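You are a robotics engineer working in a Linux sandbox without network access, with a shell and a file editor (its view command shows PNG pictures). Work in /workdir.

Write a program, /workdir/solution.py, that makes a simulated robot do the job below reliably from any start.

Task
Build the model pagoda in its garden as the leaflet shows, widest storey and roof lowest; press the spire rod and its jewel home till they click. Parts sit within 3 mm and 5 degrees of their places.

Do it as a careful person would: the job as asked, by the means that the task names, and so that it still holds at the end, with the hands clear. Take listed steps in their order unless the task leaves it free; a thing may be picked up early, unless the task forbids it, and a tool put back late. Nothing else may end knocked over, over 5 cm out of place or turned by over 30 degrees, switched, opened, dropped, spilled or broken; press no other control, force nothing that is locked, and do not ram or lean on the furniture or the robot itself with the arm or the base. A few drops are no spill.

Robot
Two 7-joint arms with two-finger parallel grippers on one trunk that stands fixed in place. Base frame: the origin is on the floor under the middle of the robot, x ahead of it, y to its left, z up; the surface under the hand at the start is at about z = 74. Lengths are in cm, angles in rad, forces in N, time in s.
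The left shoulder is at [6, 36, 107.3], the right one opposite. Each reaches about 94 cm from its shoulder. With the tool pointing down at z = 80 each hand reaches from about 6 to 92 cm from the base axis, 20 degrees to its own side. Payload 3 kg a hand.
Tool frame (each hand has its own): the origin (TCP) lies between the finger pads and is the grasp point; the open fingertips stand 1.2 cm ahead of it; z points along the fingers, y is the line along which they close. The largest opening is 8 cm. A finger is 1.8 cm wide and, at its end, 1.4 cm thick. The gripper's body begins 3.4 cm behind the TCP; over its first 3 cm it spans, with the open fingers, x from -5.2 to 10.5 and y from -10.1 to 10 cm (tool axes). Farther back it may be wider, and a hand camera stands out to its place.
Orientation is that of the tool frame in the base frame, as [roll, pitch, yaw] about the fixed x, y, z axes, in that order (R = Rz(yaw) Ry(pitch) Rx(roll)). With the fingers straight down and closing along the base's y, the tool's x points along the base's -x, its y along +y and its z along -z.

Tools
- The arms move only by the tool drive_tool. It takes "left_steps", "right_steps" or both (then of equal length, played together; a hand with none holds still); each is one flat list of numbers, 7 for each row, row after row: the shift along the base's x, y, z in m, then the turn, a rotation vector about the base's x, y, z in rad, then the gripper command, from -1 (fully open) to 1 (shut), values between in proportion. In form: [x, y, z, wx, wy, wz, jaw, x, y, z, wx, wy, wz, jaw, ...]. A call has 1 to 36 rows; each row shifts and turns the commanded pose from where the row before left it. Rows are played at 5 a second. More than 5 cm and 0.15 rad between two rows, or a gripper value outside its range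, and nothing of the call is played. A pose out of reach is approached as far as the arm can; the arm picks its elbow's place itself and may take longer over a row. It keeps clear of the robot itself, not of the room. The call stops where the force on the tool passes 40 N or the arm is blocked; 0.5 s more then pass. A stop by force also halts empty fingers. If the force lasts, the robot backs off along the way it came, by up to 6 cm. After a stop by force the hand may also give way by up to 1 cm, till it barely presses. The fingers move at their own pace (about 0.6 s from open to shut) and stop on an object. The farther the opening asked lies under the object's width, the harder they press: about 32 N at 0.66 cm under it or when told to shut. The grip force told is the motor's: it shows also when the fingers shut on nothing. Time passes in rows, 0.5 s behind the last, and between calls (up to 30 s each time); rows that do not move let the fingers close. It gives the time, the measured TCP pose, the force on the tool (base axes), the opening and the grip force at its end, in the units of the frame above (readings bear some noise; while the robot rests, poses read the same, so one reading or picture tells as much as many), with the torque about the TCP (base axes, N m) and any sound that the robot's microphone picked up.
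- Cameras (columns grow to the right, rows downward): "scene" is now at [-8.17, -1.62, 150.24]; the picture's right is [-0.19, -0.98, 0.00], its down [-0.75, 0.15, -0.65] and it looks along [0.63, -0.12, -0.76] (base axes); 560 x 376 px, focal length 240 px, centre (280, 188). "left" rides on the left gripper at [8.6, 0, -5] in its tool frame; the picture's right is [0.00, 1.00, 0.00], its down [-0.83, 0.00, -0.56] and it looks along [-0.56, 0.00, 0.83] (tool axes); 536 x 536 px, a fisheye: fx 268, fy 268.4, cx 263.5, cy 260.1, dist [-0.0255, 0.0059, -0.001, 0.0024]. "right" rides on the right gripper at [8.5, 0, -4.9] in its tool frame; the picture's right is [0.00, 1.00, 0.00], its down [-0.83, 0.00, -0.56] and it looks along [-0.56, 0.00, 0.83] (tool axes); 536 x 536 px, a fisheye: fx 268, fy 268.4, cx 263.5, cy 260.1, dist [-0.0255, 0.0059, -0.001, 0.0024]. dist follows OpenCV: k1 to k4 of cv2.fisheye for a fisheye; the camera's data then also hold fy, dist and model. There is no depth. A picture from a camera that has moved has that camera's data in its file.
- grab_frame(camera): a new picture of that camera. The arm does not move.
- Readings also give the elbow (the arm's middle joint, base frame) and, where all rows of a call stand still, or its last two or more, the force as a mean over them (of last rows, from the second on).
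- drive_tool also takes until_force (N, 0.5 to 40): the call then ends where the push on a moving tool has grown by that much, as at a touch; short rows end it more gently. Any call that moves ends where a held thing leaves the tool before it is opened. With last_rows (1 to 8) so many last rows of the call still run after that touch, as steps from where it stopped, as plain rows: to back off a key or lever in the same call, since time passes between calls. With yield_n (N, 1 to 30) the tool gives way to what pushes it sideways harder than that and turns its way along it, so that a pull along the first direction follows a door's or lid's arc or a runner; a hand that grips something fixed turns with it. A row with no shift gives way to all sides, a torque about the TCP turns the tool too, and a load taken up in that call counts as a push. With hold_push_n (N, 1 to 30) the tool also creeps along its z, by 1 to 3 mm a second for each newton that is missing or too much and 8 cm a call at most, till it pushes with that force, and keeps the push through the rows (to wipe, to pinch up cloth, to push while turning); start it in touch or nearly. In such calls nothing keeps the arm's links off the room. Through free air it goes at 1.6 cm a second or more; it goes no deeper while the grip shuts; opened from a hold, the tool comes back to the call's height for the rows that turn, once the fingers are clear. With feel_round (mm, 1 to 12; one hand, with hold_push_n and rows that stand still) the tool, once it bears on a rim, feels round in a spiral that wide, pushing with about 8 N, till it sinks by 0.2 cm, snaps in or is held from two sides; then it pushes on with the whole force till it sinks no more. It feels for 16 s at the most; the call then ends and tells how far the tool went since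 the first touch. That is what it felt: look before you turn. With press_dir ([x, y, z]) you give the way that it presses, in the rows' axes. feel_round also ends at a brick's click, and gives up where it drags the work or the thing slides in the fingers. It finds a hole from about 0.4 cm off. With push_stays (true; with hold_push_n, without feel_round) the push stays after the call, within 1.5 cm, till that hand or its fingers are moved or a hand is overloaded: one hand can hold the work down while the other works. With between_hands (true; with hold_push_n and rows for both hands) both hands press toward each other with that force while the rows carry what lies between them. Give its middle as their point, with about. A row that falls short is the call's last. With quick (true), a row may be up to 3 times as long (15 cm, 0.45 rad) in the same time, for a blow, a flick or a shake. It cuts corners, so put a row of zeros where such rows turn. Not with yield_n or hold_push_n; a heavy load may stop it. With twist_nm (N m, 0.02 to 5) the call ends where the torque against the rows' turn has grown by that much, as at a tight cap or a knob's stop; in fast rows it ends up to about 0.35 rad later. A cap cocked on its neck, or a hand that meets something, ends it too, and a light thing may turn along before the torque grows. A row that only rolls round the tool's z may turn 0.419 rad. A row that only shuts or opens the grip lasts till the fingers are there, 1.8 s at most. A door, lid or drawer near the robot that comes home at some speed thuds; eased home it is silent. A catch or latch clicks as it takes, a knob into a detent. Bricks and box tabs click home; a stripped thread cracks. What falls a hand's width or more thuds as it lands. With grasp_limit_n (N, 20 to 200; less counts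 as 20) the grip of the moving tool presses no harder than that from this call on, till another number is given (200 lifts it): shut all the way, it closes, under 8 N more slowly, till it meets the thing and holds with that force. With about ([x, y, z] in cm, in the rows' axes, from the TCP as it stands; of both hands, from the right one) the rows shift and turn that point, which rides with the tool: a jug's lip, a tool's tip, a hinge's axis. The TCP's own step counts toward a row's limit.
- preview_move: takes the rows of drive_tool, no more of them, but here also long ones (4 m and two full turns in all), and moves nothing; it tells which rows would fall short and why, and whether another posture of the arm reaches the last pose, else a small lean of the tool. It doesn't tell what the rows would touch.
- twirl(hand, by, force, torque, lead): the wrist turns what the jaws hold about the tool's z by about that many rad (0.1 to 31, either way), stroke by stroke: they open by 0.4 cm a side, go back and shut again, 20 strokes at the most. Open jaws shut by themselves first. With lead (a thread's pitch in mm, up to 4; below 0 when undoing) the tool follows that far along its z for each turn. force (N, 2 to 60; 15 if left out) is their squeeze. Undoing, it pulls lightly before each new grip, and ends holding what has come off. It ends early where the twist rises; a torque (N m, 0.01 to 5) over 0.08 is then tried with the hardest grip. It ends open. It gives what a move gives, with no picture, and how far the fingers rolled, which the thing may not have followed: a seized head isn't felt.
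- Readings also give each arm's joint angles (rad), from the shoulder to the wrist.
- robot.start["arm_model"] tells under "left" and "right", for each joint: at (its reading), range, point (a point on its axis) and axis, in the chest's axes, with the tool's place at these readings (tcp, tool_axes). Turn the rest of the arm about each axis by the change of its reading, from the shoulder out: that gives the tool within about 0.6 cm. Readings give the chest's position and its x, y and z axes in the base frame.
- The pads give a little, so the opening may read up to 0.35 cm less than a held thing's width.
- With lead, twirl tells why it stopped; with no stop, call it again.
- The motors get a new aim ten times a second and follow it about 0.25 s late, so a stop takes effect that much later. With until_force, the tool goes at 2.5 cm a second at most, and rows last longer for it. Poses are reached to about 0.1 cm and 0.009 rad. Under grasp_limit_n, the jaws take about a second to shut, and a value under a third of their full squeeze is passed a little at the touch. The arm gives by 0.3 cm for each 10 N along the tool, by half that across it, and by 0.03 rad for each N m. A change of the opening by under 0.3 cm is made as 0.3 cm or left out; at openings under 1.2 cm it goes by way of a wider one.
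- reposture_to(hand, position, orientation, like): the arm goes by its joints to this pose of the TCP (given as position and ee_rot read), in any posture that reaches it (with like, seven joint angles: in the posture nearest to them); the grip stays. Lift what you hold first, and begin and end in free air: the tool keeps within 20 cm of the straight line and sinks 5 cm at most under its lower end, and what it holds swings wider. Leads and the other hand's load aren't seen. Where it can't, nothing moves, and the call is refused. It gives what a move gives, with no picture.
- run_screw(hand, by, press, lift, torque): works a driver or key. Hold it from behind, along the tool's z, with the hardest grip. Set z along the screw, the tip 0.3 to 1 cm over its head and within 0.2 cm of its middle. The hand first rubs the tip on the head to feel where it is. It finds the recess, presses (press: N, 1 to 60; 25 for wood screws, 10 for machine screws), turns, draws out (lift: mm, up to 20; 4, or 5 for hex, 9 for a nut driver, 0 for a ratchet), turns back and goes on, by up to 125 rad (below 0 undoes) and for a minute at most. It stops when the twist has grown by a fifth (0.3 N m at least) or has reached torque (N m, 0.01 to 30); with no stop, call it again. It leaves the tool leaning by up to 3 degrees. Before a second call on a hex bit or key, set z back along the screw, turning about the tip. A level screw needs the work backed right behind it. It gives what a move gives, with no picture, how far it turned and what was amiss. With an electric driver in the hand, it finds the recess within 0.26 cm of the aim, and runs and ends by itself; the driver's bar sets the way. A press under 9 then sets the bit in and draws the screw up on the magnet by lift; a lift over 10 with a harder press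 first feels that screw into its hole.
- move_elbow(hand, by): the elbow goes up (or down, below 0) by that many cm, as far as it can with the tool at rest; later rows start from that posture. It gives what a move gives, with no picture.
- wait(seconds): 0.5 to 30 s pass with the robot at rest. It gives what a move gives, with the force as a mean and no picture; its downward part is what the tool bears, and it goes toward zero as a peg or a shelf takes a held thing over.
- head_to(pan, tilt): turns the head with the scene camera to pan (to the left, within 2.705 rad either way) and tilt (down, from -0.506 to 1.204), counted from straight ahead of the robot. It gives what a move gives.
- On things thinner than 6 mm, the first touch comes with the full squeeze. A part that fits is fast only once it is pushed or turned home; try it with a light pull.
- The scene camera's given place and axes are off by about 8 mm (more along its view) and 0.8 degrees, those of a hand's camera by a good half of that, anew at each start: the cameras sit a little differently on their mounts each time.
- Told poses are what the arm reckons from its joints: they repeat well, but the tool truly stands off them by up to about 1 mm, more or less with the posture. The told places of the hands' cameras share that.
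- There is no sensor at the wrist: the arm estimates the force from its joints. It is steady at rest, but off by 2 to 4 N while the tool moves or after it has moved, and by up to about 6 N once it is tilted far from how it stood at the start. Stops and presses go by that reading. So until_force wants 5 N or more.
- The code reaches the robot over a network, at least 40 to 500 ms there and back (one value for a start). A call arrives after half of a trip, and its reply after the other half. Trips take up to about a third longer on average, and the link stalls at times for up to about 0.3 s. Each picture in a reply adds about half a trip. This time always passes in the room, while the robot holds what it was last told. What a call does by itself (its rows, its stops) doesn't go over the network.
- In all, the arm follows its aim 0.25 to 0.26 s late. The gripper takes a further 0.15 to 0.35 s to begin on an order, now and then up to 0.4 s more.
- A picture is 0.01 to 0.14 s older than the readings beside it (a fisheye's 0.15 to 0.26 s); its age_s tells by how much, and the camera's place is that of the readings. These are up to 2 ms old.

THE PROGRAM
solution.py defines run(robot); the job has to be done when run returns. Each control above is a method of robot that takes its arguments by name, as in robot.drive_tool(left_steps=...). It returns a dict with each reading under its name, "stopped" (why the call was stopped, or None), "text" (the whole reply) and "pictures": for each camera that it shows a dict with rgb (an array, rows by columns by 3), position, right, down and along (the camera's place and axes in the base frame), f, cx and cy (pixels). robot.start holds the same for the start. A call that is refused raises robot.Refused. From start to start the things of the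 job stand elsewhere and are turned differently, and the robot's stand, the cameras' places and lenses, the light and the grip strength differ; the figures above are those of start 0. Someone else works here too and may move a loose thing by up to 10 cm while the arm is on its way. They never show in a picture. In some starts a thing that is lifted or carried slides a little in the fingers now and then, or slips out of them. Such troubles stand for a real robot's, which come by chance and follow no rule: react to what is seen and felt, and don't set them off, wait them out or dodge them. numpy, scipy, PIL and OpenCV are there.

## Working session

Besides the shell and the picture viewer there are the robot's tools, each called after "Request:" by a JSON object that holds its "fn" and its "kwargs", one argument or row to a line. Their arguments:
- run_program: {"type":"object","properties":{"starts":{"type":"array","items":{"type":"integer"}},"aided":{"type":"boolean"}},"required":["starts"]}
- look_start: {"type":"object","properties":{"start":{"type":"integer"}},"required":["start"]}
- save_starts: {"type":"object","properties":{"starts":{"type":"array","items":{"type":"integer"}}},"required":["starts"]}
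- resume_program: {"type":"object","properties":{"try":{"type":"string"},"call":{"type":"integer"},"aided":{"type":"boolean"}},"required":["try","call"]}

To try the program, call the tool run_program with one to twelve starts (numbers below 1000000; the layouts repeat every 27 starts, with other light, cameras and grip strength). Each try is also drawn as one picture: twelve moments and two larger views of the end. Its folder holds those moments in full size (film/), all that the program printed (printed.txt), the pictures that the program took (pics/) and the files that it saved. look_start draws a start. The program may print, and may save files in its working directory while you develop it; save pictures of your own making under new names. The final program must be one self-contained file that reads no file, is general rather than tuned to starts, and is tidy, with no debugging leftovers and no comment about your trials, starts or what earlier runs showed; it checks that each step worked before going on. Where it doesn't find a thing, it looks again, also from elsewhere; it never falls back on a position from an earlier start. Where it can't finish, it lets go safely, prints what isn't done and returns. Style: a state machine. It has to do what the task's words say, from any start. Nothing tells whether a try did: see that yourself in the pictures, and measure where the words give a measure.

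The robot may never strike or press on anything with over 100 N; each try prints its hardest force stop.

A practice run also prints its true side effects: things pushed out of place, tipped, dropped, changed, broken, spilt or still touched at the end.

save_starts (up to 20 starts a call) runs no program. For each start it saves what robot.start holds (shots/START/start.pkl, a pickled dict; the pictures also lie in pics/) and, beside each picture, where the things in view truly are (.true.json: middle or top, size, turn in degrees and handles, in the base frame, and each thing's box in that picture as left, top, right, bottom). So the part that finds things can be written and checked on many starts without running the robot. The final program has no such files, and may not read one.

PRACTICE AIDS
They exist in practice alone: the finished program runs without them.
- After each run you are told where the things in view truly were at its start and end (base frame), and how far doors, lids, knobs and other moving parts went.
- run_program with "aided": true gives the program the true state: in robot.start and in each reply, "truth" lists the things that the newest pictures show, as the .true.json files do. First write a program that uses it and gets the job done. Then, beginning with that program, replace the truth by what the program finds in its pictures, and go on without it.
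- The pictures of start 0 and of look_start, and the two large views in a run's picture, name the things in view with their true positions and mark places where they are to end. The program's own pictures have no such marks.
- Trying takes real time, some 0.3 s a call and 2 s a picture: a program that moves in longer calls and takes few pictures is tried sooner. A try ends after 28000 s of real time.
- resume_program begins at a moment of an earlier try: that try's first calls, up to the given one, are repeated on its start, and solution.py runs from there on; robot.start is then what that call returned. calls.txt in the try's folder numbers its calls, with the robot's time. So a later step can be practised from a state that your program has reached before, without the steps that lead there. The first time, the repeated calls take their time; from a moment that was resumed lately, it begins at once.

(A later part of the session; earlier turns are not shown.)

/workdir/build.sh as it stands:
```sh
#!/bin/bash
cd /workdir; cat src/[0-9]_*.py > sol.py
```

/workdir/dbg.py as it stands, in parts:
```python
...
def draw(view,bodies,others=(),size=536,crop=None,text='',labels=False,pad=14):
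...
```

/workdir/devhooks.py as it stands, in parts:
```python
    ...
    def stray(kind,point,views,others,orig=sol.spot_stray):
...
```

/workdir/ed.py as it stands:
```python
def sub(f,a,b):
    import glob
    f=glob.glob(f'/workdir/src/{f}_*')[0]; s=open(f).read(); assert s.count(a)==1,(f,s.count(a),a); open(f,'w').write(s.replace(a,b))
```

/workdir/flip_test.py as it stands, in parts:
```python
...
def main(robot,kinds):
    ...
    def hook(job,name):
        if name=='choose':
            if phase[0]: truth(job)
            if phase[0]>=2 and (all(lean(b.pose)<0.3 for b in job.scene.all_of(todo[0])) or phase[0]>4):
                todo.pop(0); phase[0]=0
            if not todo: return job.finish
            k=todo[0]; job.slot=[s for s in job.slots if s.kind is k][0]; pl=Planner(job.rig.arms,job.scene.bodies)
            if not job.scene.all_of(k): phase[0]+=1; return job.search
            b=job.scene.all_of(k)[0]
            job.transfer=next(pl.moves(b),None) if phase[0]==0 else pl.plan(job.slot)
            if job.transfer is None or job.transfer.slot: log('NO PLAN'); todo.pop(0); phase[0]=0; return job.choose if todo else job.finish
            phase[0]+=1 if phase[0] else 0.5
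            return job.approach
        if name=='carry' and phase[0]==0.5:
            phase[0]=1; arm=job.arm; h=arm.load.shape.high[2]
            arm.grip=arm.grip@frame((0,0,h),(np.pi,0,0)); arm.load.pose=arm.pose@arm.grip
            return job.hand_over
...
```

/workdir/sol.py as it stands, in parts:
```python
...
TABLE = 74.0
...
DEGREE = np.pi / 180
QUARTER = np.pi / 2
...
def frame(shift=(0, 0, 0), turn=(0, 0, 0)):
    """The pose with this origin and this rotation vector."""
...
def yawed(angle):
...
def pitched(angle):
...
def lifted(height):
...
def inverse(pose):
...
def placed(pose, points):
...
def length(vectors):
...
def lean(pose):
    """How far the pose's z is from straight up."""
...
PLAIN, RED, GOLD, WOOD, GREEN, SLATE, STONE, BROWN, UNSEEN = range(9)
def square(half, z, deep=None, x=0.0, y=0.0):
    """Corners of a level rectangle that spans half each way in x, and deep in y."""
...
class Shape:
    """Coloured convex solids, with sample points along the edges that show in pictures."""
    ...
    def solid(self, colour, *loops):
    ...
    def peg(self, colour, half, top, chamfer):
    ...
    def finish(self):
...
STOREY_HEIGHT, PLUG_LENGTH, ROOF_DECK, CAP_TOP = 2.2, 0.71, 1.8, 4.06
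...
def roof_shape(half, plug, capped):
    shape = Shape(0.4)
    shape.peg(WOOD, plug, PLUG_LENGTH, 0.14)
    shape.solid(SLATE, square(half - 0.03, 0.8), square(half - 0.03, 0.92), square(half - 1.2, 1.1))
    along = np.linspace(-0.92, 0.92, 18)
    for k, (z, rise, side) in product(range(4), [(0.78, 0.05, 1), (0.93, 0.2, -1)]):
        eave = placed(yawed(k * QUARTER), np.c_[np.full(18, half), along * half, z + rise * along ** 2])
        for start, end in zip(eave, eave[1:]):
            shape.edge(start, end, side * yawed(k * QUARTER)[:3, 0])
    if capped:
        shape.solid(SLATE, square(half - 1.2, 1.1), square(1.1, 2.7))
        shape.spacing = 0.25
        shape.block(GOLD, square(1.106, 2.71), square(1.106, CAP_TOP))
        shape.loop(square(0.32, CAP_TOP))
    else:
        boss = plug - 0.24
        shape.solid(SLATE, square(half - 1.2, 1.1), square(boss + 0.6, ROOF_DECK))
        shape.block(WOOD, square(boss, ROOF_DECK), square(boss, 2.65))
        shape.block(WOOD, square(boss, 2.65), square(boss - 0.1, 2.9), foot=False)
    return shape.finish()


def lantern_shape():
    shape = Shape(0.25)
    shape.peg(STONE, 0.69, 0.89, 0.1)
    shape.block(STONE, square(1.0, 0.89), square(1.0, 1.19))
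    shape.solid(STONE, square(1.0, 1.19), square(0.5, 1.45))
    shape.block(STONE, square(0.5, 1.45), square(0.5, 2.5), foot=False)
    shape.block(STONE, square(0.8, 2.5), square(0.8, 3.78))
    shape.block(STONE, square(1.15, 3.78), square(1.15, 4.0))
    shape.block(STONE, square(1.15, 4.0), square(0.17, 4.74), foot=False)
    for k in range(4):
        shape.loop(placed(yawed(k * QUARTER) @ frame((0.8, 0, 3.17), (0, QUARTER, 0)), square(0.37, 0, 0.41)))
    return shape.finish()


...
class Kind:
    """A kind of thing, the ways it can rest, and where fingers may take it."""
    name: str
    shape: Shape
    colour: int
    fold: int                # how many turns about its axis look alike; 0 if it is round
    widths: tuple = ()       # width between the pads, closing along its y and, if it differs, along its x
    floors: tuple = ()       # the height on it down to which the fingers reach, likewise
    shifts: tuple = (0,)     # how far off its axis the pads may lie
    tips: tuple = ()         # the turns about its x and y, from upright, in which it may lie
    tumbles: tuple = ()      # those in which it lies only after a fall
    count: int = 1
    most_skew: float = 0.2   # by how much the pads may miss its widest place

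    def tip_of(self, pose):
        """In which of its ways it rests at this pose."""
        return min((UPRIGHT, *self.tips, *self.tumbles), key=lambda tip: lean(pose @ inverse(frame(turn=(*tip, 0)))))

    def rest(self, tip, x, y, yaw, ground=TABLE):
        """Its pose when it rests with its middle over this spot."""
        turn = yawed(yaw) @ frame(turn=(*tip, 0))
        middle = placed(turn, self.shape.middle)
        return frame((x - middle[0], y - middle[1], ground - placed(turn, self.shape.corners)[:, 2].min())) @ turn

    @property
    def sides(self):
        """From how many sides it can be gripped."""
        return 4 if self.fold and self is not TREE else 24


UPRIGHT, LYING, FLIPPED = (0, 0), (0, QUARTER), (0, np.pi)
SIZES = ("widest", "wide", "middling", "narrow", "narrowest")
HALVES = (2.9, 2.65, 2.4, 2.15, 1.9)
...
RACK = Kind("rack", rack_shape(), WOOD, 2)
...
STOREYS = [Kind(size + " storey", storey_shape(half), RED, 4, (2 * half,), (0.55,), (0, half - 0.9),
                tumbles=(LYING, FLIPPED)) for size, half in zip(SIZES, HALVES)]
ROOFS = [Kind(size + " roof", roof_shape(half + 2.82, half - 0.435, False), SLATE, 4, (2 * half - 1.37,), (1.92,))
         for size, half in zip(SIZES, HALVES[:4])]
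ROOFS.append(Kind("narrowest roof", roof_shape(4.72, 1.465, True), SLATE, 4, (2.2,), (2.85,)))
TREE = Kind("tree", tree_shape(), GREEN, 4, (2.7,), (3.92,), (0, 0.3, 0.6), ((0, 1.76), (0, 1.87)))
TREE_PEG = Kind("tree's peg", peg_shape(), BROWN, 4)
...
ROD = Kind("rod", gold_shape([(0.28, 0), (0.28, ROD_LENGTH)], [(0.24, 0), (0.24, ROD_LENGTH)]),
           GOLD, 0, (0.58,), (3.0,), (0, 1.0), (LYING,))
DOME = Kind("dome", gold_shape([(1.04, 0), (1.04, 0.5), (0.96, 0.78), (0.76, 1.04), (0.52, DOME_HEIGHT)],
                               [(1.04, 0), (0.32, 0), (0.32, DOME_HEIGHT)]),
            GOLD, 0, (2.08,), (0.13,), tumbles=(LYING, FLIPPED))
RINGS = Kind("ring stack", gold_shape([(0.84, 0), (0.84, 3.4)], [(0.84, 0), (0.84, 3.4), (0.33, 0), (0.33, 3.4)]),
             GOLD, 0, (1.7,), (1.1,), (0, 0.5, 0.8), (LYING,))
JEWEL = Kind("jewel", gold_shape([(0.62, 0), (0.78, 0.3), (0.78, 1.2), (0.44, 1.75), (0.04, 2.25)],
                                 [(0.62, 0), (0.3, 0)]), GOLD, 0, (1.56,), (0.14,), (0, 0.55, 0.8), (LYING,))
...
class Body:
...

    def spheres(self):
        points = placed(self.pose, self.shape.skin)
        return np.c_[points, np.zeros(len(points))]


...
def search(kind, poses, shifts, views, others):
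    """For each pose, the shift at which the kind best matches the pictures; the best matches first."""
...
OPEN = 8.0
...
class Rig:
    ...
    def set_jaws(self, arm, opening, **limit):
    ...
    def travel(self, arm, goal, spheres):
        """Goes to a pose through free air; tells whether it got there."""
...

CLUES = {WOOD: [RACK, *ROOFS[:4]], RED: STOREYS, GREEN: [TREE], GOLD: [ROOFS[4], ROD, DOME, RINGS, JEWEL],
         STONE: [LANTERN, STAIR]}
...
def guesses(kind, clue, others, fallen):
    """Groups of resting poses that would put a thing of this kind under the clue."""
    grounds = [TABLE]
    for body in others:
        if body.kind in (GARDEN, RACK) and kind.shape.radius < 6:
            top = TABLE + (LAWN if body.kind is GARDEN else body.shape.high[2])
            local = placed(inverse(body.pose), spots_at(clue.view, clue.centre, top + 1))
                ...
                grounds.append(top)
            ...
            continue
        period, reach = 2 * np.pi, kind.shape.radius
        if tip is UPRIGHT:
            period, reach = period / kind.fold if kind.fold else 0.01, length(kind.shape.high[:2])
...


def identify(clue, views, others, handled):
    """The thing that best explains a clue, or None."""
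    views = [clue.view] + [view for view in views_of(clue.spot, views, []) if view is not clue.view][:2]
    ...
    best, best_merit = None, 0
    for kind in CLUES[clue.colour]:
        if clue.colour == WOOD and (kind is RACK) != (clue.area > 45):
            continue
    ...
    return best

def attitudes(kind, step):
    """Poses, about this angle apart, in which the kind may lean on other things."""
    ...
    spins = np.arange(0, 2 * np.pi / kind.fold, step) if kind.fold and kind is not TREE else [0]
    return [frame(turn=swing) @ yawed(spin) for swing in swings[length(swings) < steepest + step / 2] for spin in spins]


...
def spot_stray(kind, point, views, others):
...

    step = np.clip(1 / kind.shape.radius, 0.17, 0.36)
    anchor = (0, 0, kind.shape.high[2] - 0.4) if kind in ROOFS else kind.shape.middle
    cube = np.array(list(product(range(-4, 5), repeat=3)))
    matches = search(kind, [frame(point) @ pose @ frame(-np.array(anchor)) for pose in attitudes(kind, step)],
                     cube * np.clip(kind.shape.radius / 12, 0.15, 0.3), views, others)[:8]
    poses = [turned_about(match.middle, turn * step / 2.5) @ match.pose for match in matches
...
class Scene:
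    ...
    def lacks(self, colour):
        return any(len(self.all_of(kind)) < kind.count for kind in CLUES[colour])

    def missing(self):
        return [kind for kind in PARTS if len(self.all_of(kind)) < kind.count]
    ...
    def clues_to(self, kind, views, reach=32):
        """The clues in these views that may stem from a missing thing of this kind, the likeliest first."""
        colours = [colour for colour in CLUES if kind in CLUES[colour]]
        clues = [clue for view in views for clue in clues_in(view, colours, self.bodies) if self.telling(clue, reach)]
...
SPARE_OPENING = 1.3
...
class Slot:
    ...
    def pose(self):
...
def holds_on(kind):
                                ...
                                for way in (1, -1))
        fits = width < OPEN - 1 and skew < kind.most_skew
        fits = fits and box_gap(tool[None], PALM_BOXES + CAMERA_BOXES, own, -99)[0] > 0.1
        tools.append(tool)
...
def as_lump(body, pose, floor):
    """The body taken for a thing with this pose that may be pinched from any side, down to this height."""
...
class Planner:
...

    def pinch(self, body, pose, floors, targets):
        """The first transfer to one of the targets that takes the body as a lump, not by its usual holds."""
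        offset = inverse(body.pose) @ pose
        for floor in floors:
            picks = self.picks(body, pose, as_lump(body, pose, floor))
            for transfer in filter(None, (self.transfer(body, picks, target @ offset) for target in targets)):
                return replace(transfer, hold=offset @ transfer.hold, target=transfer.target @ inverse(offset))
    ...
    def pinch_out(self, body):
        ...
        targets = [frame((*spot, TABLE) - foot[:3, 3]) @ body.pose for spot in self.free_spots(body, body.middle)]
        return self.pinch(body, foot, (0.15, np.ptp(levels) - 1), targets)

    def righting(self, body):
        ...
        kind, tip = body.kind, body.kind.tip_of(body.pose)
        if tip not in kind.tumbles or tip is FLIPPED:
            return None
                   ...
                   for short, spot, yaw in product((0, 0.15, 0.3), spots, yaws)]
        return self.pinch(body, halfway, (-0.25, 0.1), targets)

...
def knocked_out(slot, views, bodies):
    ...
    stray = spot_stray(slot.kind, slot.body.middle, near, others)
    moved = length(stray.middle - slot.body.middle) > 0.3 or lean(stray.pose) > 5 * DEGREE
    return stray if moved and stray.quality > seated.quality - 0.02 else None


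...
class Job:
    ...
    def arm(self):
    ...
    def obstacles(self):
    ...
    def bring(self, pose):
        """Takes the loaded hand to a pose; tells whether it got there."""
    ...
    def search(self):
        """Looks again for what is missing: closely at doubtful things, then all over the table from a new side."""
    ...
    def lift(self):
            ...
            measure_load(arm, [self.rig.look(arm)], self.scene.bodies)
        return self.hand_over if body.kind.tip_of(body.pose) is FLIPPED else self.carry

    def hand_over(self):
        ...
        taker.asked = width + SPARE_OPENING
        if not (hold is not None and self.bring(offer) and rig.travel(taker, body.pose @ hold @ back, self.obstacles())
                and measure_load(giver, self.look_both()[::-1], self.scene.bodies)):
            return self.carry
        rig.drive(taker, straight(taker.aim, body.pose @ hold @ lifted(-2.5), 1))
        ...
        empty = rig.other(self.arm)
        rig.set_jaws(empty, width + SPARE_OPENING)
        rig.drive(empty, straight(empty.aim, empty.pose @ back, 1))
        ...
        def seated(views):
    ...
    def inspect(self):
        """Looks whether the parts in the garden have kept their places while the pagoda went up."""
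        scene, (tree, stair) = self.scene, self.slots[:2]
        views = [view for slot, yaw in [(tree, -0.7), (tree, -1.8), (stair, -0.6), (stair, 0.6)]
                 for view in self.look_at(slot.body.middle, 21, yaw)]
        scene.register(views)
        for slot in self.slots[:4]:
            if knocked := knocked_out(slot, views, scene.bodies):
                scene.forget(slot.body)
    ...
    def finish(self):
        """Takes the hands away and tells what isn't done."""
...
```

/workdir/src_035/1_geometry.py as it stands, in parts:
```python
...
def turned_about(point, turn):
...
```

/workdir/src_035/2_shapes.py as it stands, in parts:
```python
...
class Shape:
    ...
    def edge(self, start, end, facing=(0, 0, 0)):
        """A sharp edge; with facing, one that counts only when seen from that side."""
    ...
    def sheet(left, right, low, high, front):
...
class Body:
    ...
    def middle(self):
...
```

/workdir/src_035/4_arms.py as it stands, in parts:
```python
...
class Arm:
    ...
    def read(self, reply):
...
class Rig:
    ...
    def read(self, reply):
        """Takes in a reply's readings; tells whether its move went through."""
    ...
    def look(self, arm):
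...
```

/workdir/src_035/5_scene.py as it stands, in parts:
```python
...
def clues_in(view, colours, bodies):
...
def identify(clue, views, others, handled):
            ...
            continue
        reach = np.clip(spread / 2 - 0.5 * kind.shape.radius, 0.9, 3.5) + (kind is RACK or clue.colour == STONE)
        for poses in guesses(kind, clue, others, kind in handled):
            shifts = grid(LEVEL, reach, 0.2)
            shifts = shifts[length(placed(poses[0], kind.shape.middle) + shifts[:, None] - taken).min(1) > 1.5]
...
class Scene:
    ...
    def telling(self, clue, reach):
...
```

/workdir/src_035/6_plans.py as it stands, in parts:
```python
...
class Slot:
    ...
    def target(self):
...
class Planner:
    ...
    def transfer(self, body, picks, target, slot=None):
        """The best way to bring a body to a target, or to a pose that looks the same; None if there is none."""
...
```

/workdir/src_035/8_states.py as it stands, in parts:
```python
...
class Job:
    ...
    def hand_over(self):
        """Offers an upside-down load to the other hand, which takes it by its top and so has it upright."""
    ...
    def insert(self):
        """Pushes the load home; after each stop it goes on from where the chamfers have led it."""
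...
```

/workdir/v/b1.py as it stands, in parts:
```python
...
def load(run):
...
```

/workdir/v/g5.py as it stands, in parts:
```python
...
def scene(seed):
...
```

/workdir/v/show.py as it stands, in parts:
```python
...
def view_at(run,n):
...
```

View /workdir/v/a.png

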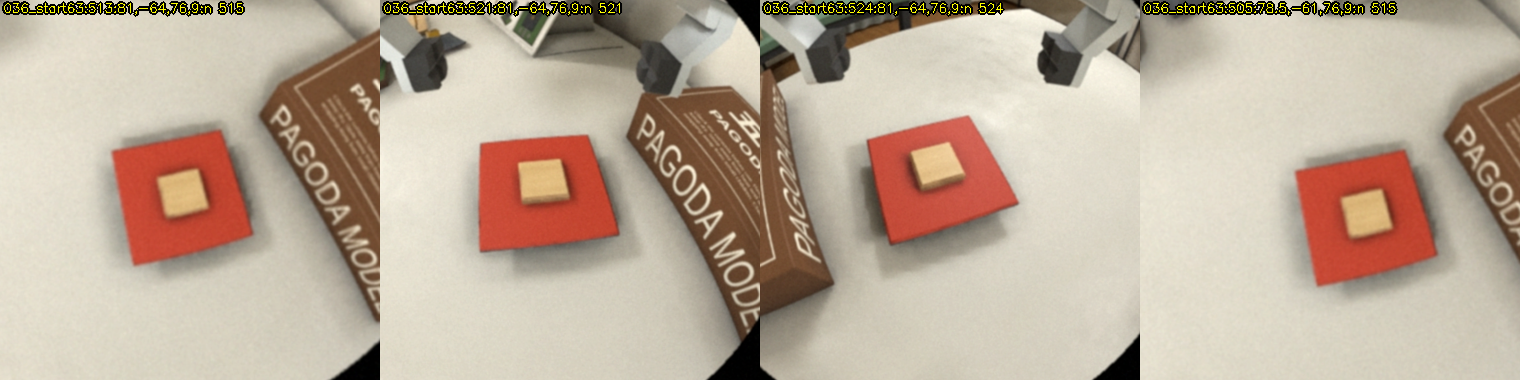

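```bash
cd /workdir && cat src/3_vision.py; cat v/h5.py; cat v/g1.py
```

```text
# ---------------------------------------------------------------- pictures

# log(R/G) and log(B/G) of each colour, against the table's
TINTS = [(PLAIN, 0, 0), (SLATE, -0.07, 0.12), (WOOD, 0.15, -0.28), (BROWN, 0.28, -0.2), (RED, 0.55, -0.12),
         (RED, 1.0, -0.25), (GREEN, -0.24, -0.32), (GREEN, -0.42, -0.3), (GOLD, 0.2, -0.7), (GOLD, 0.3, -1.2)]


def tint_table():
    tints = np.array(TINTS)
    steps = (np.arange(256) - 128) / 64
    grid = np.stack(np.meshgrid(steps, steps, indexing="ij"), -1)
    return tints[length(grid[:, :, None] - tints[:, 1:]).argmin(2), 0].astype(np.uint8)


def likeness_table():
    """How much a pixel's colour (column) speaks for a surface's colour (row)."""
    table = np.full((9, 9), -0.4, np.float32)
    table[:, PLAIN], table[:, STONE], table[:, UNSEEN] = -1, -0.7, 0
    for one, other, likeness in [(STONE, SLATE, 0), (WOOD, BROWN, 0.5), (WOOD, GOLD, 0.2), (GOLD, BROWN, 0.1),
                                 (RED, BROWN, 0.3)]:
        table[one, other] = table[other, one] = likeness
    np.fill_diagonal(table, 1)
    table[UNSEEN] = 0
    return table


TINT_TABLE, LIKENESS = tint_table(), likeness_table()


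class Lens:
    """A fisheye's mapping between directions and pixels."""

    def __init__(self, picture):
        self.focal = np.array([picture["f"], picture["fy"]])
        self.centre = np.array([picture["cx"], picture["cy"]])
        self.series = np.r_[np.ravel(picture["dist"])[::-1], 1]
        self.size = np.array(picture["rgb"].shape[1::-1])
        flat = (np.stack(np.meshgrid(*map(np.arange, self.size)), -1) - self.centre) / self.focal
        bent = angle = length(flat)
        for _ in range(5):
            angle = bent / np.polyval(self.series, angle ** 2)
        self.rays = np.dstack([unit(flat) * np.sin(angle)[..., None], np.cos(angle)]).astype(np.float32)
        self.lit = bent < 1.06
        self.lit[[0, -1]] = self.lit[:, [0, -1]] = False

    def project(self, local):
        angle = np.arctan2(length(local[..., :2]), local[..., 2])
        bent = angle * np.polyval(self.series, np.minimum(angle, 1.5) ** 2)
        return self.centre + self.focal * unit(local[..., :2]) * bent[..., None]


def blocked(eye, points, bodies):
    """Which of the points one of the bodies hides from this eye."""
    reach, sight = length(points - eye), unit(points - eye)
    hidden = np.zeros(len(points), bool)
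    for body in bodies:
        middle = body.middle - eye
        nearest = np.clip(sight @ middle, 0, reach)
        near = ~hidden & (length(sight * nearest[:, None] - middle) < body.shape.radius)
        if near.any():
            origin = (eye - body.pose[:3, 3]) @ body.pose[:3, :3]
            hidden[near] = body.shape.cast(origin, sight[near] @ body.pose[:3, :3], 0.03)[0] < reach[near]
    return hidden


class View:
    """One picture of a hand camera, and where that camera stood."""

    def __init__(self, picture, arm, hands):
        self.arm, self.lens, self.hands = arm, arm.lens, hands
        axes = np.transpose([picture[axis] for axis in ("right", "down", "along")])
        self.told = frame(picture["position"], Rotation.from_matrix(axes).as_rotvec())
        self.drift = np.zeros(6)
        self.pose = self.told @ arm.mount
        self.image = cv2.GaussianBlur(np.ascontiguousarray(picture["rgb"]), (0, 0), 0.6)

    @property
    def eye(self):
        return self.pose[:3, 3]

    def smoothed(self):
        return cv2.GaussianBlur(self.image.astype(np.float32), (0, 0), 0.8) + 4

    @cached_property
    def labels(self):
        """Each pixel's colour class."""
        smooth = self.smoothed()
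        rays = self.lens.rays[::6, ::6].reshape(-1, 3) @ self.pose[:3, :3].T
        spots = self.eye + rays * ((self.eye[2] - TABLE) / np.maximum(-rays[:, 2], 1e-3))[:, None]
        colours = smooth[::6, ::6].reshape(-1, 3)
        table = in_work_area(spots) & self.lens.lit[::6, ::6].ravel() & (colours.max(1) < 252)
        colours = colours[table] if table.sum() > 200 else colours
        tints = np.log(colours[:, ::2] / colours[:, 1:2])
        pale = (abs(tints) < 0.25).all(1) & (colours[:, 1] >= np.percentile(colours[:, 1], 40))
        white = np.median(tints[pale], 0) if pale.any() else 0
        tint = np.log(smooth[..., ::2] / smooth[..., 1:2]) - white
        index = np.clip(tint * 64 + 128.5, 0, 255).astype(np.uint8)
        labels = TINT_TABLE[index[..., 0], index[..., 1]]
        light = np.where(labels == GREEN, np.percentile(colours[:, 1], 80), smooth[..., 1])
        around = cv2.morphologyEx(light[::4, ::4], cv2.MORPH_CLOSE, np.ones((19, 19)))
        dark = light < 0.86 * cv2.resize(around, light.shape[::-1])
        labels[(labels == PLAIN) & dark] = STONE
        labels[smooth.min(2) > 215] = PLAIN
        labels[~self.lens.lit] = UNSEEN
        return labels

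    @cached_property
    def ridges(self):
        """For each of eight directions, how clearly each pixel lies on an edge across it."""
        smooth = self.smoothed()
        slopes = np.stack([cv2.Sobel(smooth, -1, *order) / 8 for order in ((1, 0), (0, 1))], -1)
        slopes = np.take_along_axis(slopes, length(slopes).argmax(2)[..., None, None], 2)[:, :, 0]
        slopes *= 255 / (length(slopes) + 0.025 * smooth[..., 1] + 1)[..., None]
        return np.array([np.uint8(abs(slopes @ np.float32(way[:2]))) for way in circle(1, 0)[:8]])

    def project(self, points):
        return self.lens.project((points - self.eye) @ self.pose[:3, :3])

    def index(self, pixels):
        """Rows and columns of these pixels, kept within the picture."""
        pixels = np.clip(pixels + 0.5, 0, self.lens.size - 1).astype(int)
        return pixels[..., 1], pixels[..., 0]

    def hidden(self, points, bodies):
        """Which of the points lie behind one of the bodies or a hand, or out of the picture."""
        return ~self.lens.lit[self.index(self.project(points))] | blocked(self.eye, points, [*self.hands, *bodies])

    def outline(self, body, others):
        """The body's visible edge points, their pixels, and the edges' normals in the picture."""
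        points, tangents = body.shape.outline(placed(inverse(body.pose), self.eye))
        points = placed(body.pose, points)
        pixels = self.project(points)
        along = self.project(points + 0.01 * tangents @ body.pose[:3, :3].T) - pixels
        shown = length(along) * length(points - self.eye) > 0.003 * self.lens.focal[0]
        shown &= ~self.hidden(points, [body] + [other for other in others if other is not body])
        return points[shown], pixels[shown], unit(along[shown])[:, ::-1] * (-1, 1)

    def render(self, body, step):
        """The pixels, every step, that the body covers; its surface points and colours there."""
        pixels = self.project(placed(body.pose, body.shape.skin[::3]))
        low = np.clip(pixels.min(0) - 6, 0, self.lens.size).astype(int) // step * step
        high = np.clip(pixels.max(0) + 7, 0, self.lens.size).astype(int)
        pixels = np.mgrid[low[0]:high[0]:step, low[1]:high[1]:step].reshape(2, -1).T
        rays = self.lens.rays[pixels[:, 1], pixels[:, 0]] @ self.pose[:3, :3].T
        depth, colours = body.shape.cast(placed(inverse(body.pose), self.eye), rays @ body.pose[:3, :3])
        hit = np.isfinite(depth)
        return pixels[hit], self.eye + rays[hit] * depth[hit, None], colours[hit]

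    def face(self, body, others):
        """Some hundred pixels of the body's visible surface, their colours, and their spacing."""
        size = body.shape.radius * self.lens.focal[0] / length(body.middle - self.eye)
        step = max(1, int(size / 11))
        pixels, points, colours = self.render(body, step)
        shown = ~self.hidden(points, [other for other in others if other is not body])
        return pixels[shown], colours[shown], step

    def probe(self, pixels, normals, reach):
        """The offset of the likeliest edge along each normal, and its contrast."""
        steps = np.arange(-reach - 1, reach + 1.01, 0.25)
        line = pixels[:, None] + steps[:, None] * normals[:, None]
        beside = normals[:, None, ::-1] * (-1, 1)
        profile = sum(cv2.remap(self.image, np.float32(line + k * beside), None, cv2.INTER_CUBIC).astype(np.float32)
                      for k in (-1, 0, 1)) / 3
        slope = cv2.blur(length(profile[:, 4:] - profile[:, :-4]), (3, 1))
        before, here, after, steps = slope[:, :-2], slope[:, 1:-1], slope[:, 2:], steps[3:-3]
        merit = np.sqrt(here) * ((here >= before) & (here > after) & (here > 2.5)) * np.exp(-1.4 * (steps / reach) ** 2)
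        best = np.arange(len(pixels)), merit.argmax(1)
        bend = np.minimum(before[best] - 2 * here[best] + after[best], -1e-6)
        offset = steps[best[1]] + np.clip((before[best] - after[best]) / bend, -1, 1) / 8
        return offset, here[best] * (merit[best] > 0)


def in_work_area(points):
    return ((points[..., :2] > WORK_AREA[0]) & (points[..., :2] < WORK_AREA[1])).all(-1)


# ---------------------------------------------------------------- finding and measuring

@dataclass
class Freedom:
    """Bodies that may move as one, by about these amounts along and about a pose's axes."""
    bodies: list
    anchor: np.ndarray
    sigma: tuple


def resting(body, slack=1.0):
    return Freedom([body], frame(body.middle), (slack, slack, 0.03, 0.006, 0.006, 0.3))


def fit(freedoms, views, others, reaches, calibrate=None):
    """Moves the bodies until their edges lie on those in the pictures.

    Every view but the first may drift a little. With calibrate, an arm, its camera mount is fitted too.
    """
    starts = {body: body.pose for freedom in freedoms for body in freedom.bodies}
    others = list(dict.fromkeys([*others, *starts]))
    sigma = [freedom.sigma for freedom in freedoms] + [(0.1,) * 3 + (0.0015,) * 3] * len(views)
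    sigma = np.array(sigma + [(1, 1, 1, 0.02, 0.02, 0.02) if calibrate else (1e-6,) * 6])
    sigma[len(freedoms)] *= 1 if calibrate else 1e-3
    state = np.zeros_like(sigma)
    if calibrate:
        state[len(freedoms):-1] = [view.drift for view in views]
    mount = calibrate.mount if calibrate else None

    def apply():
        for body, start in starts.items():
            body.pose = start
        for freedom, twist in zip(freedoms, state):
            move = freedom.anchor @ frame(twist[:3], twist[3:]) @ inverse(freedom.anchor)
            for body in freedom.bodies:
                body.pose = move @ body.pose
        if calibrate:
            calibrate.mount = mount @ frame(state[-1, :3], state[-1, 3:])
        for view, twist in zip(views, state[len(freedoms):]):
            view.pose = view.told @ view.arm.mount @ frame(twist[:3], twist[3:])

    def levers(points, slopes, origin, axes):
        return np.c_[slopes @ axes, np.cross(points - origin, slopes) @ axes]

    apply()
    for reach in reaches:
        rows, offsets, contrasts = [], [], []
        for body, (v, view) in product(starts, enumerate(views)):
            points, pixels, normals = view.outline(body, others)
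            if not len(points):
                continue
            nudged = view.project(points[:, None] + 0.01 * np.eye(3)) - pixels[:, None]
            slopes = np.einsum("nij,nj->ni", nudged, normals) / 0.01
            row = np.zeros((len(points), *state.shape))
            for f, freedom in enumerate(freedoms):
                if body in freedom.bodies:
                    row[:, f] = levers(points, slopes, placed(freedom.anchor, state[f, :3]), freedom.anchor[:3, :3])
            row[:, -1] = row[:, len(freedoms) + v] = -levers(points, slopes, view.eye, view.pose[:3, :3])
            rows.append(row.reshape(len(points), -1) * sigma.ravel())
            for collected, values in zip((offsets, contrasts), view.probe(pixels, normals, reach)):
                collected.append(values)
        if not rows:
            return
        rows, offsets, contrasts = np.vstack(rows), np.concatenate(offsets), np.concatenate(contrasts)
        change = np.zeros(state.size)
        for _ in range(6):
            miss = (offsets - rows @ change) / (0.25 * reach)
            weighted = rows.T * (4 * np.minimum(contrasts / 14, 1) / (1 + miss ** 2) ** 2)
            change = np.linalg.solve(weighted @ rows + np.eye(state.size), weighted @ offsets - (state / sigma).ravel())
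        state += change.reshape(state.shape) * sigma
        apply()


def evidence(bodies, views, others):
    """How well the pictures bear out the bodies' edges (0 to 1) and their colours (-1 to 1)."""
    support, likeness = [[0]], [[0]]
    for body, view in product(bodies, views):
        _, pixels, normals = view.outline(body, others)
        if len(pixels) >= 8:
            offset, contrast = view.probe(pixels, normals, 2)
            support.append(np.minimum(contrast / 9, 1) * np.exp(-(offset / 0.8) ** 2))
            pixels, colours, _ = view.face(body, others)
            likeness.append(LIKENESS[colours, view.labels[view.index(pixels)]])
    return np.concatenate(support).mean(), np.concatenate(likeness).mean()


def agreement(body, views, others):
    support, likeness = evidence([body], views, others)
    return support * np.clip((1 + likeness) / 1.4, 0, 1)


def search(kind, poses, shifts, views, others):
    """For each pose, the shift at which the kind best matches the pictures; the best matches first."""
    matches = []
    for pose in poses:
        body = Body(kind, pose)
        score = np.zeros(len(shifts))
        for view in views:
            strides = np.array([1, view.lens.size[0]])
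            slide = (view.project(body.middle + shifts) - view.project(body.middle)).round().astype(int) @ strides
            pixels, colours, _ = view.face(body, others)
            thin = slice(None, None, 1 + len(pixels) // 150)
            if len(pixels):
                seen = view.labels.take(slide[:, None] + pixels[thin] @ strides, mode="clip")
                score += 0.5 * LIKENESS.take(seen + len(LIKENESS) * colours[thin]).mean(1)
            _, pixels, normals = view.outline(body, others)
            thin = slice(None, None, 1 + len(pixels) // 100)
            if len(pixels):
                ways = (np.arctan2(normals[:, 1], normals[:, 0]) * 8 / np.pi).round().astype(int) % 8
                places = ways * view.labels.size + pixels.round().astype(int) @ strides
                score += view.ridges.take(slide[:, None] + places[thin], mode="clip").mean(1) / 255
        body.pose, body.quality = frame(shifts[score.argmax()]) @ pose, score.max()
        matches.append(body)
    return sorted(matches, key=lambda match: -match.quality)


def best_fit(matches, views, others, freedom=resting):
    """Fits each of the matches; gives the one that the pictures bear out best."""
    for body in matches:
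        fit([freedom(body)], views, others, (4, 3, 2, 1.5))
        body.quality = agreement(body, views, others)
    return max(matches, key=lambda match: match.quality, default=None)


def grid(axes, reach, step):
    """Shifts within reach along two axes."""
    steps = np.arange(-round(reach / step), round(reach / step) + 1) * step
    return np.array(list(product(steps, steps))) @ axes


"""run first last x,y,z kindname: clues and identification on recorded search views"""
from replay import *
sys.path.insert(0,'v'); from show import view_at
from b2 import describe
run,a,b=sys.argv[1],int(sys.argv[2]),int(sys.argv[3]); T=np.array(sys.argv[4].split(','),float); kind=devrun.KINDS[sys.argv[5]]
p=at(run,checkpoints(run,'*')[0])[1]; views=[]
for n in range(a,b):
    if p.log[n][0]=='grab_frame':
        job,v=view_at(run,n)
        if length(v.eye-T)<30 and not v.hidden(T[None],[])[0]: views.append(v); v.n=n
job,_=view_at(run,views[0].n); sc=job.scene; ims=[]
print([v.n for v in views],[k.name for k in sc.missing()])
for v in views[:4]:
    print(v.n,[(f2(c.spot[:2],0),round(c.area,1)) for c in sc.clues_to(kind,[v])])
base=list(sc.bodies)
for k in range(0,min(len(views)-2,4),3):
    vs=views[k:k+3]; t=time.time(); sc.bodies=list(base); sc.discover(vs,35); how='rest'
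    if kind in sc.missing(): sc.discover_stray(kind,T,vs); how='stray'
    new=[x for x in sc.bodies if x not in base]
    for b in new:
        print(how,b.kind.name,f2(b.middle,1),round(lean(b.pose)/DEGREE),round(b.quality,2),f'{time.time()-t:.0f}s')
        ims+=[draw(v,[b],sc.bodies,380,[b],pad=22) for v in vs[:2]]
        tr=Planner(job.rig.arms,sc.bodies).plan(job.slot); print('  ',tr and describe(tr))
    if not new: print('none',f'{time.time()-t:.0f}s')
if ims: sheet(ims[:4],'v/a.png',4)
import sys,time
if sys.argv[1]=='old': sys.path.insert(0,'/workdir/old')
import sol,rec
from sol import *
for run in sys.argv[2:]:
    p=rec.Player(run); rig=Rig(p); views=[]
    mark=lambda w: min(int(l[1:l.index(']')]) for l in open(f'runs/{run}/trace.txt') if l.startswith('[') and w in l)
    c,s,end=mark(' calibrate'),mark(' survey'),mark(' choose')
    grabs={}
    for i,(n,k,r) in enumerate(p.log[:end+1]):
        if n=='grab_frame':
            arm=rig.arms[k['camera']=='left']; grabs[i]=(arm,rec.decoded(r)['pictures'][arm.side],[e.blind(e is arm) for e in rig.arms])
        elif isinstance(r,dict) and 'left_position' in r: rig.read(r)
    mk=lambda g: View(g[1],g[0],g[2])
    t=time.time()
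    garden=spot_garden(mk(grabs[c])); scene=Scene(garden)
    for arm in rig.arms[::-1]:
        vs=[mk(g) for i,g in grabs.items() if c<i<=s and g[0] is arm]
        calibrate(arm,garden,[(v,x) for v in vs if (x:=spot_garden(v))]); views+=vs
    views+=[mk(g) for i,g in grabs.items() if i>s]
    scene.bodies+=filter(None,[spot_leaflet(views,garden)]); scene.discover(views)
    print(sys.argv[1],run,len(grabs),len(scene.bodies),[k.name for k in scene.missing()],round(time.time()-t))
```

```bash
cd /workdir && export PYTHONPATH=$PYTHONPATH:. && python3 - <<'E'
from ed import sub
# shapes
sub(2,"""    shape.peg(WOOD, plug, PLUG_LENGTH, 0.14)
""","""    shape.peg(WOOD, plug, PLUG_LENGTH, 0.14)
    shape.solid(RED, square(plug, PLUG_LENGTH), square(half - 0.1, 0.8))
""")
sub(2,"""def lantern_shape():""","""def plug_shape(half):
    shape = Shape()
    shape.solid(UNSEEN, square(half, 0), square(half, PLUG_LENGTH))
    return shape.finish()


def lantern_shape():""")
sub(2,"""    most_skew: float = 0.2   # by how much the pads may miss its widest place
""","""    most_skew: float = 0.2   # by how much the pads may miss its widest place
    most_tilt: float = 2.0   # how far the fingers may lean from its axis
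""")
sub(2,"""ROOFS = [Kind(size + " roof", roof_shape(half + 2.82, half - 0.435, False), SLATE, 4, (2 * half - 1.37,), (1.92,))
         for size, half in zip(SIZES, HALVES[:4])]
ROOFS.append(Kind("narrowest roof", roof_shape(4.72, 1.465, True), SLATE, 4, (2.2,), (2.85,)))
""","""ROOFS = [Kind(size + " roof", roof_shape(half + 2.82, half - 0.435, False), SLATE, 4, (2 * half - 1.37,), (1.92,),
              tumbles=(FLIPPED,)) for size, half in zip(SIZES, HALVES[:4])]
TOP_ROOF = Kind("narrowest roof", roof_shape(4.72, 1.465, True), SLATE, 4, (2.2,), (2.85,), tumbles=(FLIPPED, (0, 2.45)))
ROOFS.append(TOP_ROOF)
PLUGS = {roof: Kind("plug", plug_shape(half - 0.435), UNSEEN, 4, (2 * half - 0.87,), (0.08,), most_tilt=0.15)
         for roof, half in zip(ROOFS, HALVES)}
""")
sub(2,"""    def spheres(self):
        points = placed(self.pose, self.shape.skin)""","""    @property
    def upturned(self):
        return FLIPPED in self.kind.tumbles and lean(self.pose) > 2.2

    def spheres(self):
        points = placed(self.pose, self.shape.skin)""")
# scene
sub(5,"""CLUES = {WOOD: [RACK, *ROOFS[:4]], RED: STOREYS, GREEN: [TREE], GOLD: [ROOFS[4], ROD, DOME, RINGS, JEWEL],""",
"""CLUES = {WOOD: [RACK, *ROOFS[:4]], RED: STOREYS, GREEN: [TREE], GOLD: [TOP_ROOF, ROD, DOME, RINGS, JEWEL],""")
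sub(5,"""def identify(clue, views, others, handled):
    \"\"\"The thing that best explains a clue, or None.\"\"\"""","""def suspects(colour, handled):
    \"\"\"The kinds that may show this colour; the top roof shows wood only when it has fallen upside down.\"\"\"
    return CLUES[colour] + [TOP_ROOF] * (colour == WOOD and TOP_ROOF in handled)


def identify(clue, views, others, handled):
    \"\"\"The thing that best explains a clue, or None.\"\"\"""")
sub(5,"    for kind in CLUES[clue.colour]:\n","    for kind in suspects(clue.colour, handled):\n")
sub(5,"for kind in CLUES[colour])\n\n    def missing","for kind in suspects(colour, self.handled))\n\n    def missing")
sub(5,"colours = [colour for colour in CLUES if kind in CLUES[colour]]","colours = [colour for colour in CLUES if kind in suspects(colour, self.handled)]")
sub(5,"""        period, reach = 2 * np.pi, kind.shape.radius
        if tip is UPRIGHT:""","""        period, reach = 2 * np.pi, kind.shape.radius
        if tip in (UPRIGHT, FLIPPED):""")
sub(5,"""    return [frame(turn=swing) @ yawed(spin) for swing in swings[length(swings) < steepest + step / 2] for spin in spins]
""","""    poses = [frame(turn=swing) @ yawed(spin) for swing in swings[length(swings) < steepest + step / 2] for spin in spins]
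    return poses + [pose @ pitched(np.pi) for pose in poses if kind in ROOFS]
""")
sub(5,"""    step = np.clip(1 / kind.shape.radius, 0.17, 0.36)
    anchor = (0, 0, kind.shape.high[2] - 0.4) if kind in ROOFS else kind.shape.middle
    cube = np.array(list(product(range(-4, 5), repeat=3)))
    matches = search(kind, [frame(point) @ pose @ frame(-np.array(anchor)) for pose in attitudes(kind, step)],
""","""    def anchored(pose):
        topmost = np.array([0, 0, kind.shape.high[2] - 0.4 if pose[2, 2] > 0 else 0.2])
        return frame(point) @ pose @ frame(-(topmost if kind in ROOFS else kind.shape.middle))

    step = np.clip(1 / kind.shape.radius, 0.17, 0.36)
    cube = np.array(list(product(range(-4, 5), repeat=3)))
    matches = search(kind, list(map(anchored, attitudes(kind, step))),
""")
# plans
sub(6,"fits = width < OPEN - 1 and skew < kind.most_skew\n","fits = width < OPEN - 1 and skew < kind.most_skew and abs(tilt) < kind.most_tilt\n")
sub(6,"""    def pinch(self, body, pose, floors, targets):
        \"\"\"The first transfer to one of the targets that takes the body as a lump, not by its usual holds.\"\"\"
        offset = inverse(body.pose) @ pose
        for floor in floors:
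            picks = self.picks(body, pose, as_lump(body, pose, floor))
""","""    def pinch(self, body, pose, lumps, targets):
        \"\"\"The first transfer to one of the targets that takes the body as a lump at this pose, not by its usual holds.\"\"\"
        offset = inverse(body.pose) @ pose
        for lump in lumps:
            picks = self.picks(body, pose, lump)
""")
sub(6,"""        return self.pinch(body, foot, (0.15, np.ptp(levels) - 1), targets)
""","""        if body.kind in ROOFS and body.upturned:
            return self.pinch(body, body.pose @ lifted(PLUG_LENGTH) @ pitched(np.pi), [PLUGS[body.kind]], targets)
        return self.pinch(body, foot, [as_lump(body, foot, floor) for floor in (0.15, np.ptp(levels) - 1)], targets)
""")
sub(6,"if tip not in kind.tumbles or tip is FLIPPED:","if tip not in kind.tumbles or body.upturned:")
sub(6,"return self.pinch(body, halfway, (-0.25, 0.1), targets)","return self.pinch(body, halfway, [as_lump(body, halfway, floor) for floor in (-0.25, 0.1)], targets)")
# fitting
sub(7,"""    moved = length(stray.middle - slot.body.middle) > 0.3 or lean(stray.pose) > 5 * DEGREE
    return stray if moved and stray.quality > seated.quality - 0.02 else None
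""","""    leaning = 5 * DEGREE < lean(stray.pose) < 45 * DEGREE and stray.quality > seated.quality - 0.02
    return stray if leaning or seated.quality < 0.2 else None
""")
# states
sub(8,"return self.hand_over if body.kind.tip_of(body.pose) is FLIPPED else self.carry","return self.hand_over if body.upturned else self.carry")
sub(8,"""        if not (hold is not None and self.bring(offer) and rig.travel(taker, body.pose @ hold @ back, self.obstacles())
""","""        if not (hold is not None and self.bring(offer)
                and rig.travel(taker, body.pose @ hold @ back, np.vstack([self.obstacles(), body.spheres()]))
""")
sub(8,"rig.set_jaws(empty, width + SPARE_OPENING)","rig.set_jaws(empty, max(empty.opening, width) + SPARE_OPENING)")
sub(8,"""        \"\"\"Looks whether the parts in the garden have kept their places while the pagoda went up.\"\"\"
        scene, (tree, stair) = self.scene, self.slots[:2]
""","""        \"\"\"Looks whether the tree and the lanterns have kept their places while the pagoda went up.\"\"\"
        scene, (tree, stair, *lanterns) = self.scene, self.slots[:4]
""")
sub(8,"        for slot in self.slots[:4]:\n            if knocked","        for slot in tree, *lanterns:\n            if knocked")
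E
./build.sh; grep -n "ROOFS\[4\]" sol.py; timeout 550 python3 v/h5.py 036_start63 513 530 81,-64,76 "narrow roof"; grep -n "DROP\|STRAY" runs/033_start8/trace.txt | cut -c1-150 | tail -8
```

```text
[515, 518, 521, 524, 527] []
515 []
518 []
521 []
524 []
none 0s
208:   DROP wide roof 20/29 from 64 -8 85 truth {(66.2 -14.3 78.0 30)}
215:   STRAY@527 wide roof 65 -14 77 -> 66.1 -14.4 78.0 30d q0.72
249:   DROP middling roof 10/18 from 59 -9 87 truth {(60.7 -14.4 77.8 33)}
259:   STRAY@667 middling roof 61 -15 79 -> 60.6 -14.5 77.8 33d q0.78
321:   DROP narrowest roof 21/29 from 64 -5 95 truth {(80.1 7.9 76.3 140)}
331:   STRAY@858 narrowest roof 79 7 76 -> 78.7 8.8 74.3 62d q0.17
364:   STRAY@1051 narrowest roof 77 25 80 -> 76.6 26.1 78.9 53d q0.08
```

```bash
cd /workdir && export PYTHONPATH=$PYTHONPATH:. && timeout 280 python3 v/h5.py 036_start63 516 530 81,-64,76 "narrow roof"; cp v/a.png v/a1.png; timeout 280 python3 v/h5.py 033_start8 840 860 80,8,76 "narrowest roof"; python3 -c "
import cv2,numpy as np
a,b=cv2.imread('v/a1.png'),cv2.imread('v/a.png'); w=max(a.shape[1],b.shape[1])
cv2.imwrite('v/a.png',np.hstack([a[:,:760],b[:,:760]]))"
```

```text
[518, 521, 524, 527] ['narrow roof']
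518 [('81 -64', np.float64(10.9))]
521 [('81 -63', np.float64(10.5))]
524 [('81 -65', np.float64(10.0))]
527 [('82 -64', np.float64(10.5))]
rest narrow roof 81.1 -64.1 75.5 180 0.67 2s
   VIA narrow roof r c0.4 w3.4 t8/8 [ 81. -64.]>[ 50. -65.]
[847, 852, 855, 858] ['narrowest roof']
847 [('79 8', np.float64(3.1))]
852 [('79 7', np.float64(3.1)), ('83 8', np.float64(4.3))]
855 [('79 7', np.float64(2.8)), ('82 10', np.float64(3.9))]
858 [('82 7', np.float64(8.0)), ('74 19', np.float64(0.8)), ('74 25', np.float64(0.9))]
none 34s
```

View /workdir/v/a.png

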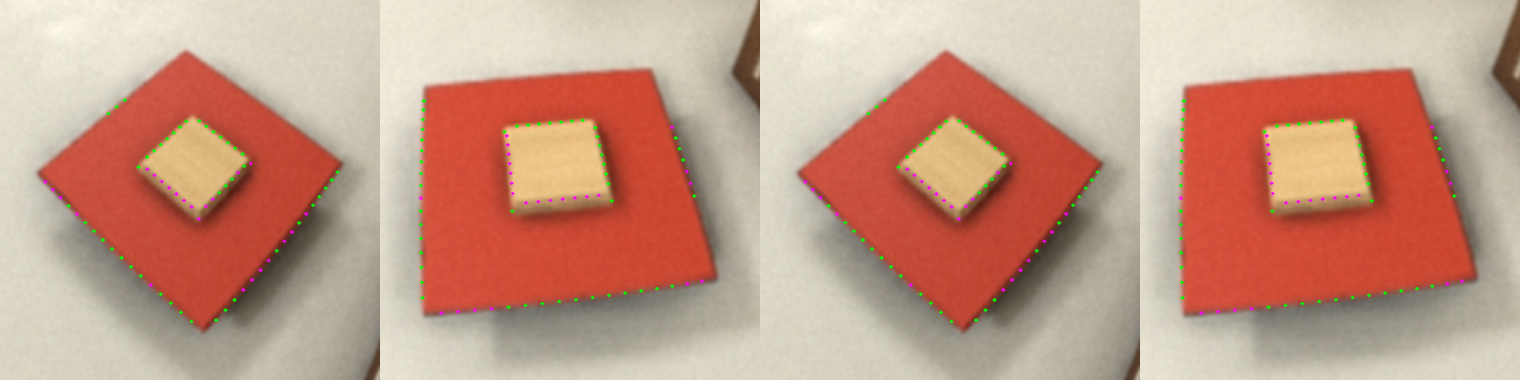

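```bash
cd /workdir && export PYTHONPATH=$PYTHONPATH:. && python3 - <<'E'
from ed import sub
sub(2,"""    for k, (z, rise, side) in product(range(4), [(0.78, 0.05, 1), (0.93, 0.2, -1)]):
        eave = placed(yawed(k * QUARTER), np.c_[np.full(18, half), along * half, z + rise * along ** 2])
        for start, end in zip(eave, eave[1:]):
            shape.edge(start, end, side * yawed(k * QUARTER)[:3, 0])
""","""    lines = [(0.78, 0.05, (1, 0, 0)), (0.78, 0.05, (0, 0, -1)), (0.93, 0.2, (-1, 0, 0))]
    for k, (z, rise, facing) in product(range(4), lines):
        eave = placed(yawed(k * QUARTER), np.c_[np.full(18, half), along * half, z + rise * along ** 2])
        for start, end in zip(eave, eave[1:]):
            shape.edge(start, end, placed(yawed(k * QUARTER), facing))
""")
E
./build.sh; cat > v/r5.py <<'E'
from replay import *
sys.path.insert(0,'v'); from show import view_at
vs=[view_at('033_start8',n)[1] for n in (847,852,855,858)]; job=view_at('033_start8',847)[0]; sc=job.scene
print([k.name for k in sc.handled][-3:],TOP_ROOF in sc.handled)
ims=[]
for v in vs:
    for c in clues_in(v,[WOOD],sc.bodies):
        if sc.telling(c,45):
            t=time.time(); b=identify(c,[v],sc.bodies,sc.handled); print(c.spot.round(1),round(c.area,1),b and (b.kind.name,b.middle.round(1),round(lean(b.pose)/DEGREE),round(b.quality,2)),round(time.time()-t))
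            if b: ims.append(draw(v,[b],sc.bodies,380,[b],pad=22))
sheet(ims[:4],'v/a.png',4)
E
timeout 400 python3 v/r5.py
```

```text
['wide storey', 'narrow roof', 'middling roof'] True
[83.1  7.9 75.5] 4.3 ('narrowest roof', array([80.8,  7.4, 76.3]), 140, np.float64(0.24)) 1
[82.4  9.8 75.5] 3.9 ('narrowest roof', array([80.2,  7.9, 76.3]), 141, np.float64(0.64)) 1
[81.6  6.7 75.5] 8.0 ('narrowest roof', array([80.1,  7.9, 76.3]), 140, np.float64(0.74)) 1
```

View /workdir/v/a.png

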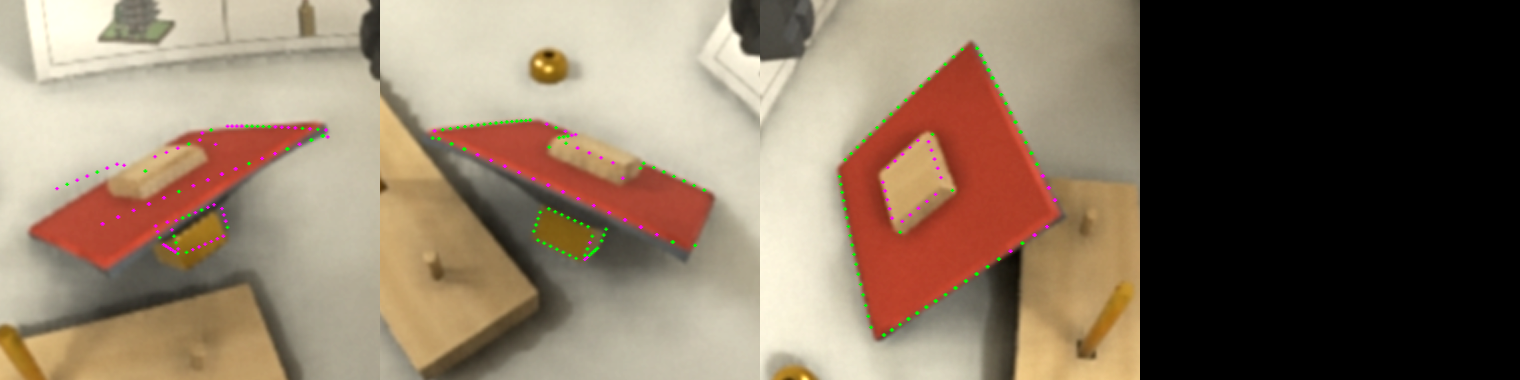

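```bash
cd /workdir && export PYTHONPATH=$PYTHONPATH:. && python3 - <<'E'
from ed import sub
sub(5,"""        reach = np.clip(spread / 2 - 0.5 * kind.shape.radius, 0.9, 3.5) + (kind is RACK or clue.colour == STONE)
""","""        reach = np.clip(spread / 2 - 0.5 * kind.shape.radius, 0.9, 3.5)
        reach += kind is RACK or clue.colour == STONE or kind is TOP_ROOF and kind in handled
""")
s=open('flip_test.py').read()
s=s.replace("""            arm.grip=arm.grip@frame""","""            if arm.load.kind in ROOFS:
                b=arm.load; k=b.kind; pf=lifted(PLUG_LENGTH)@pitched(np.pi); ml=sol.measure_load
                ml(arm,[job.rig.look(arm)],job.scene.bodies)
                b.kind=PLUGS[k]; arm.grip=arm.grip@pf; b.pose=arm.pose@arm.grip; sol.measure_load=lambda *a:True
                job.hand_over(); sol.measure_load=ml; arm=job.arm
                b.kind=k; arm.grip=arm.grip@inverse(pf); b.pose=arm.pose@arm.grip
                t=job.transfer.target@inverse(pf)
                if k is TOP_ROOF: t=turned_about(t[:3,3],(0,0,0.5))@t; t=turned_about(t[:3,3],t[:3,1]*0.6)@t
                job.transfer.target=lifted(TABLE-placed(t,k.shape.corners)[:,2].min())@t
                return job.carry
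            arm.grip=arm.grip@frame""")
open('flip_test.py','w').write(s)
E
./build.sh; timeout 400 python3 v/r5.py; cat > solution.py <<'E'
import sys; sys.path.insert(0,'/workdir')
import flip_test,sol
def run(robot): flip_test.main(robot,[sol.ROOFS[0],sol.ROOFS[3],sol.ROOFS[4]])
E
```

```text
['wide storey', 'narrow roof', 'middling roof'] True
[83.1  7.9 75.5] 4.3 ('narrowest roof', array([80.1,  7.9, 76.3]), 141, np.float64(0.77)) 1
[82.4  9.8 75.5] 3.9 ('narrowest roof', array([80.2,  7.9, 76.3]), 141, np.float64(0.78)) 1
[81.6  6.7 75.5] 8.0 ('narrowest roof', array([80.1,  7.9, 76.3]), 140, np.float64(0.75)) 1
```

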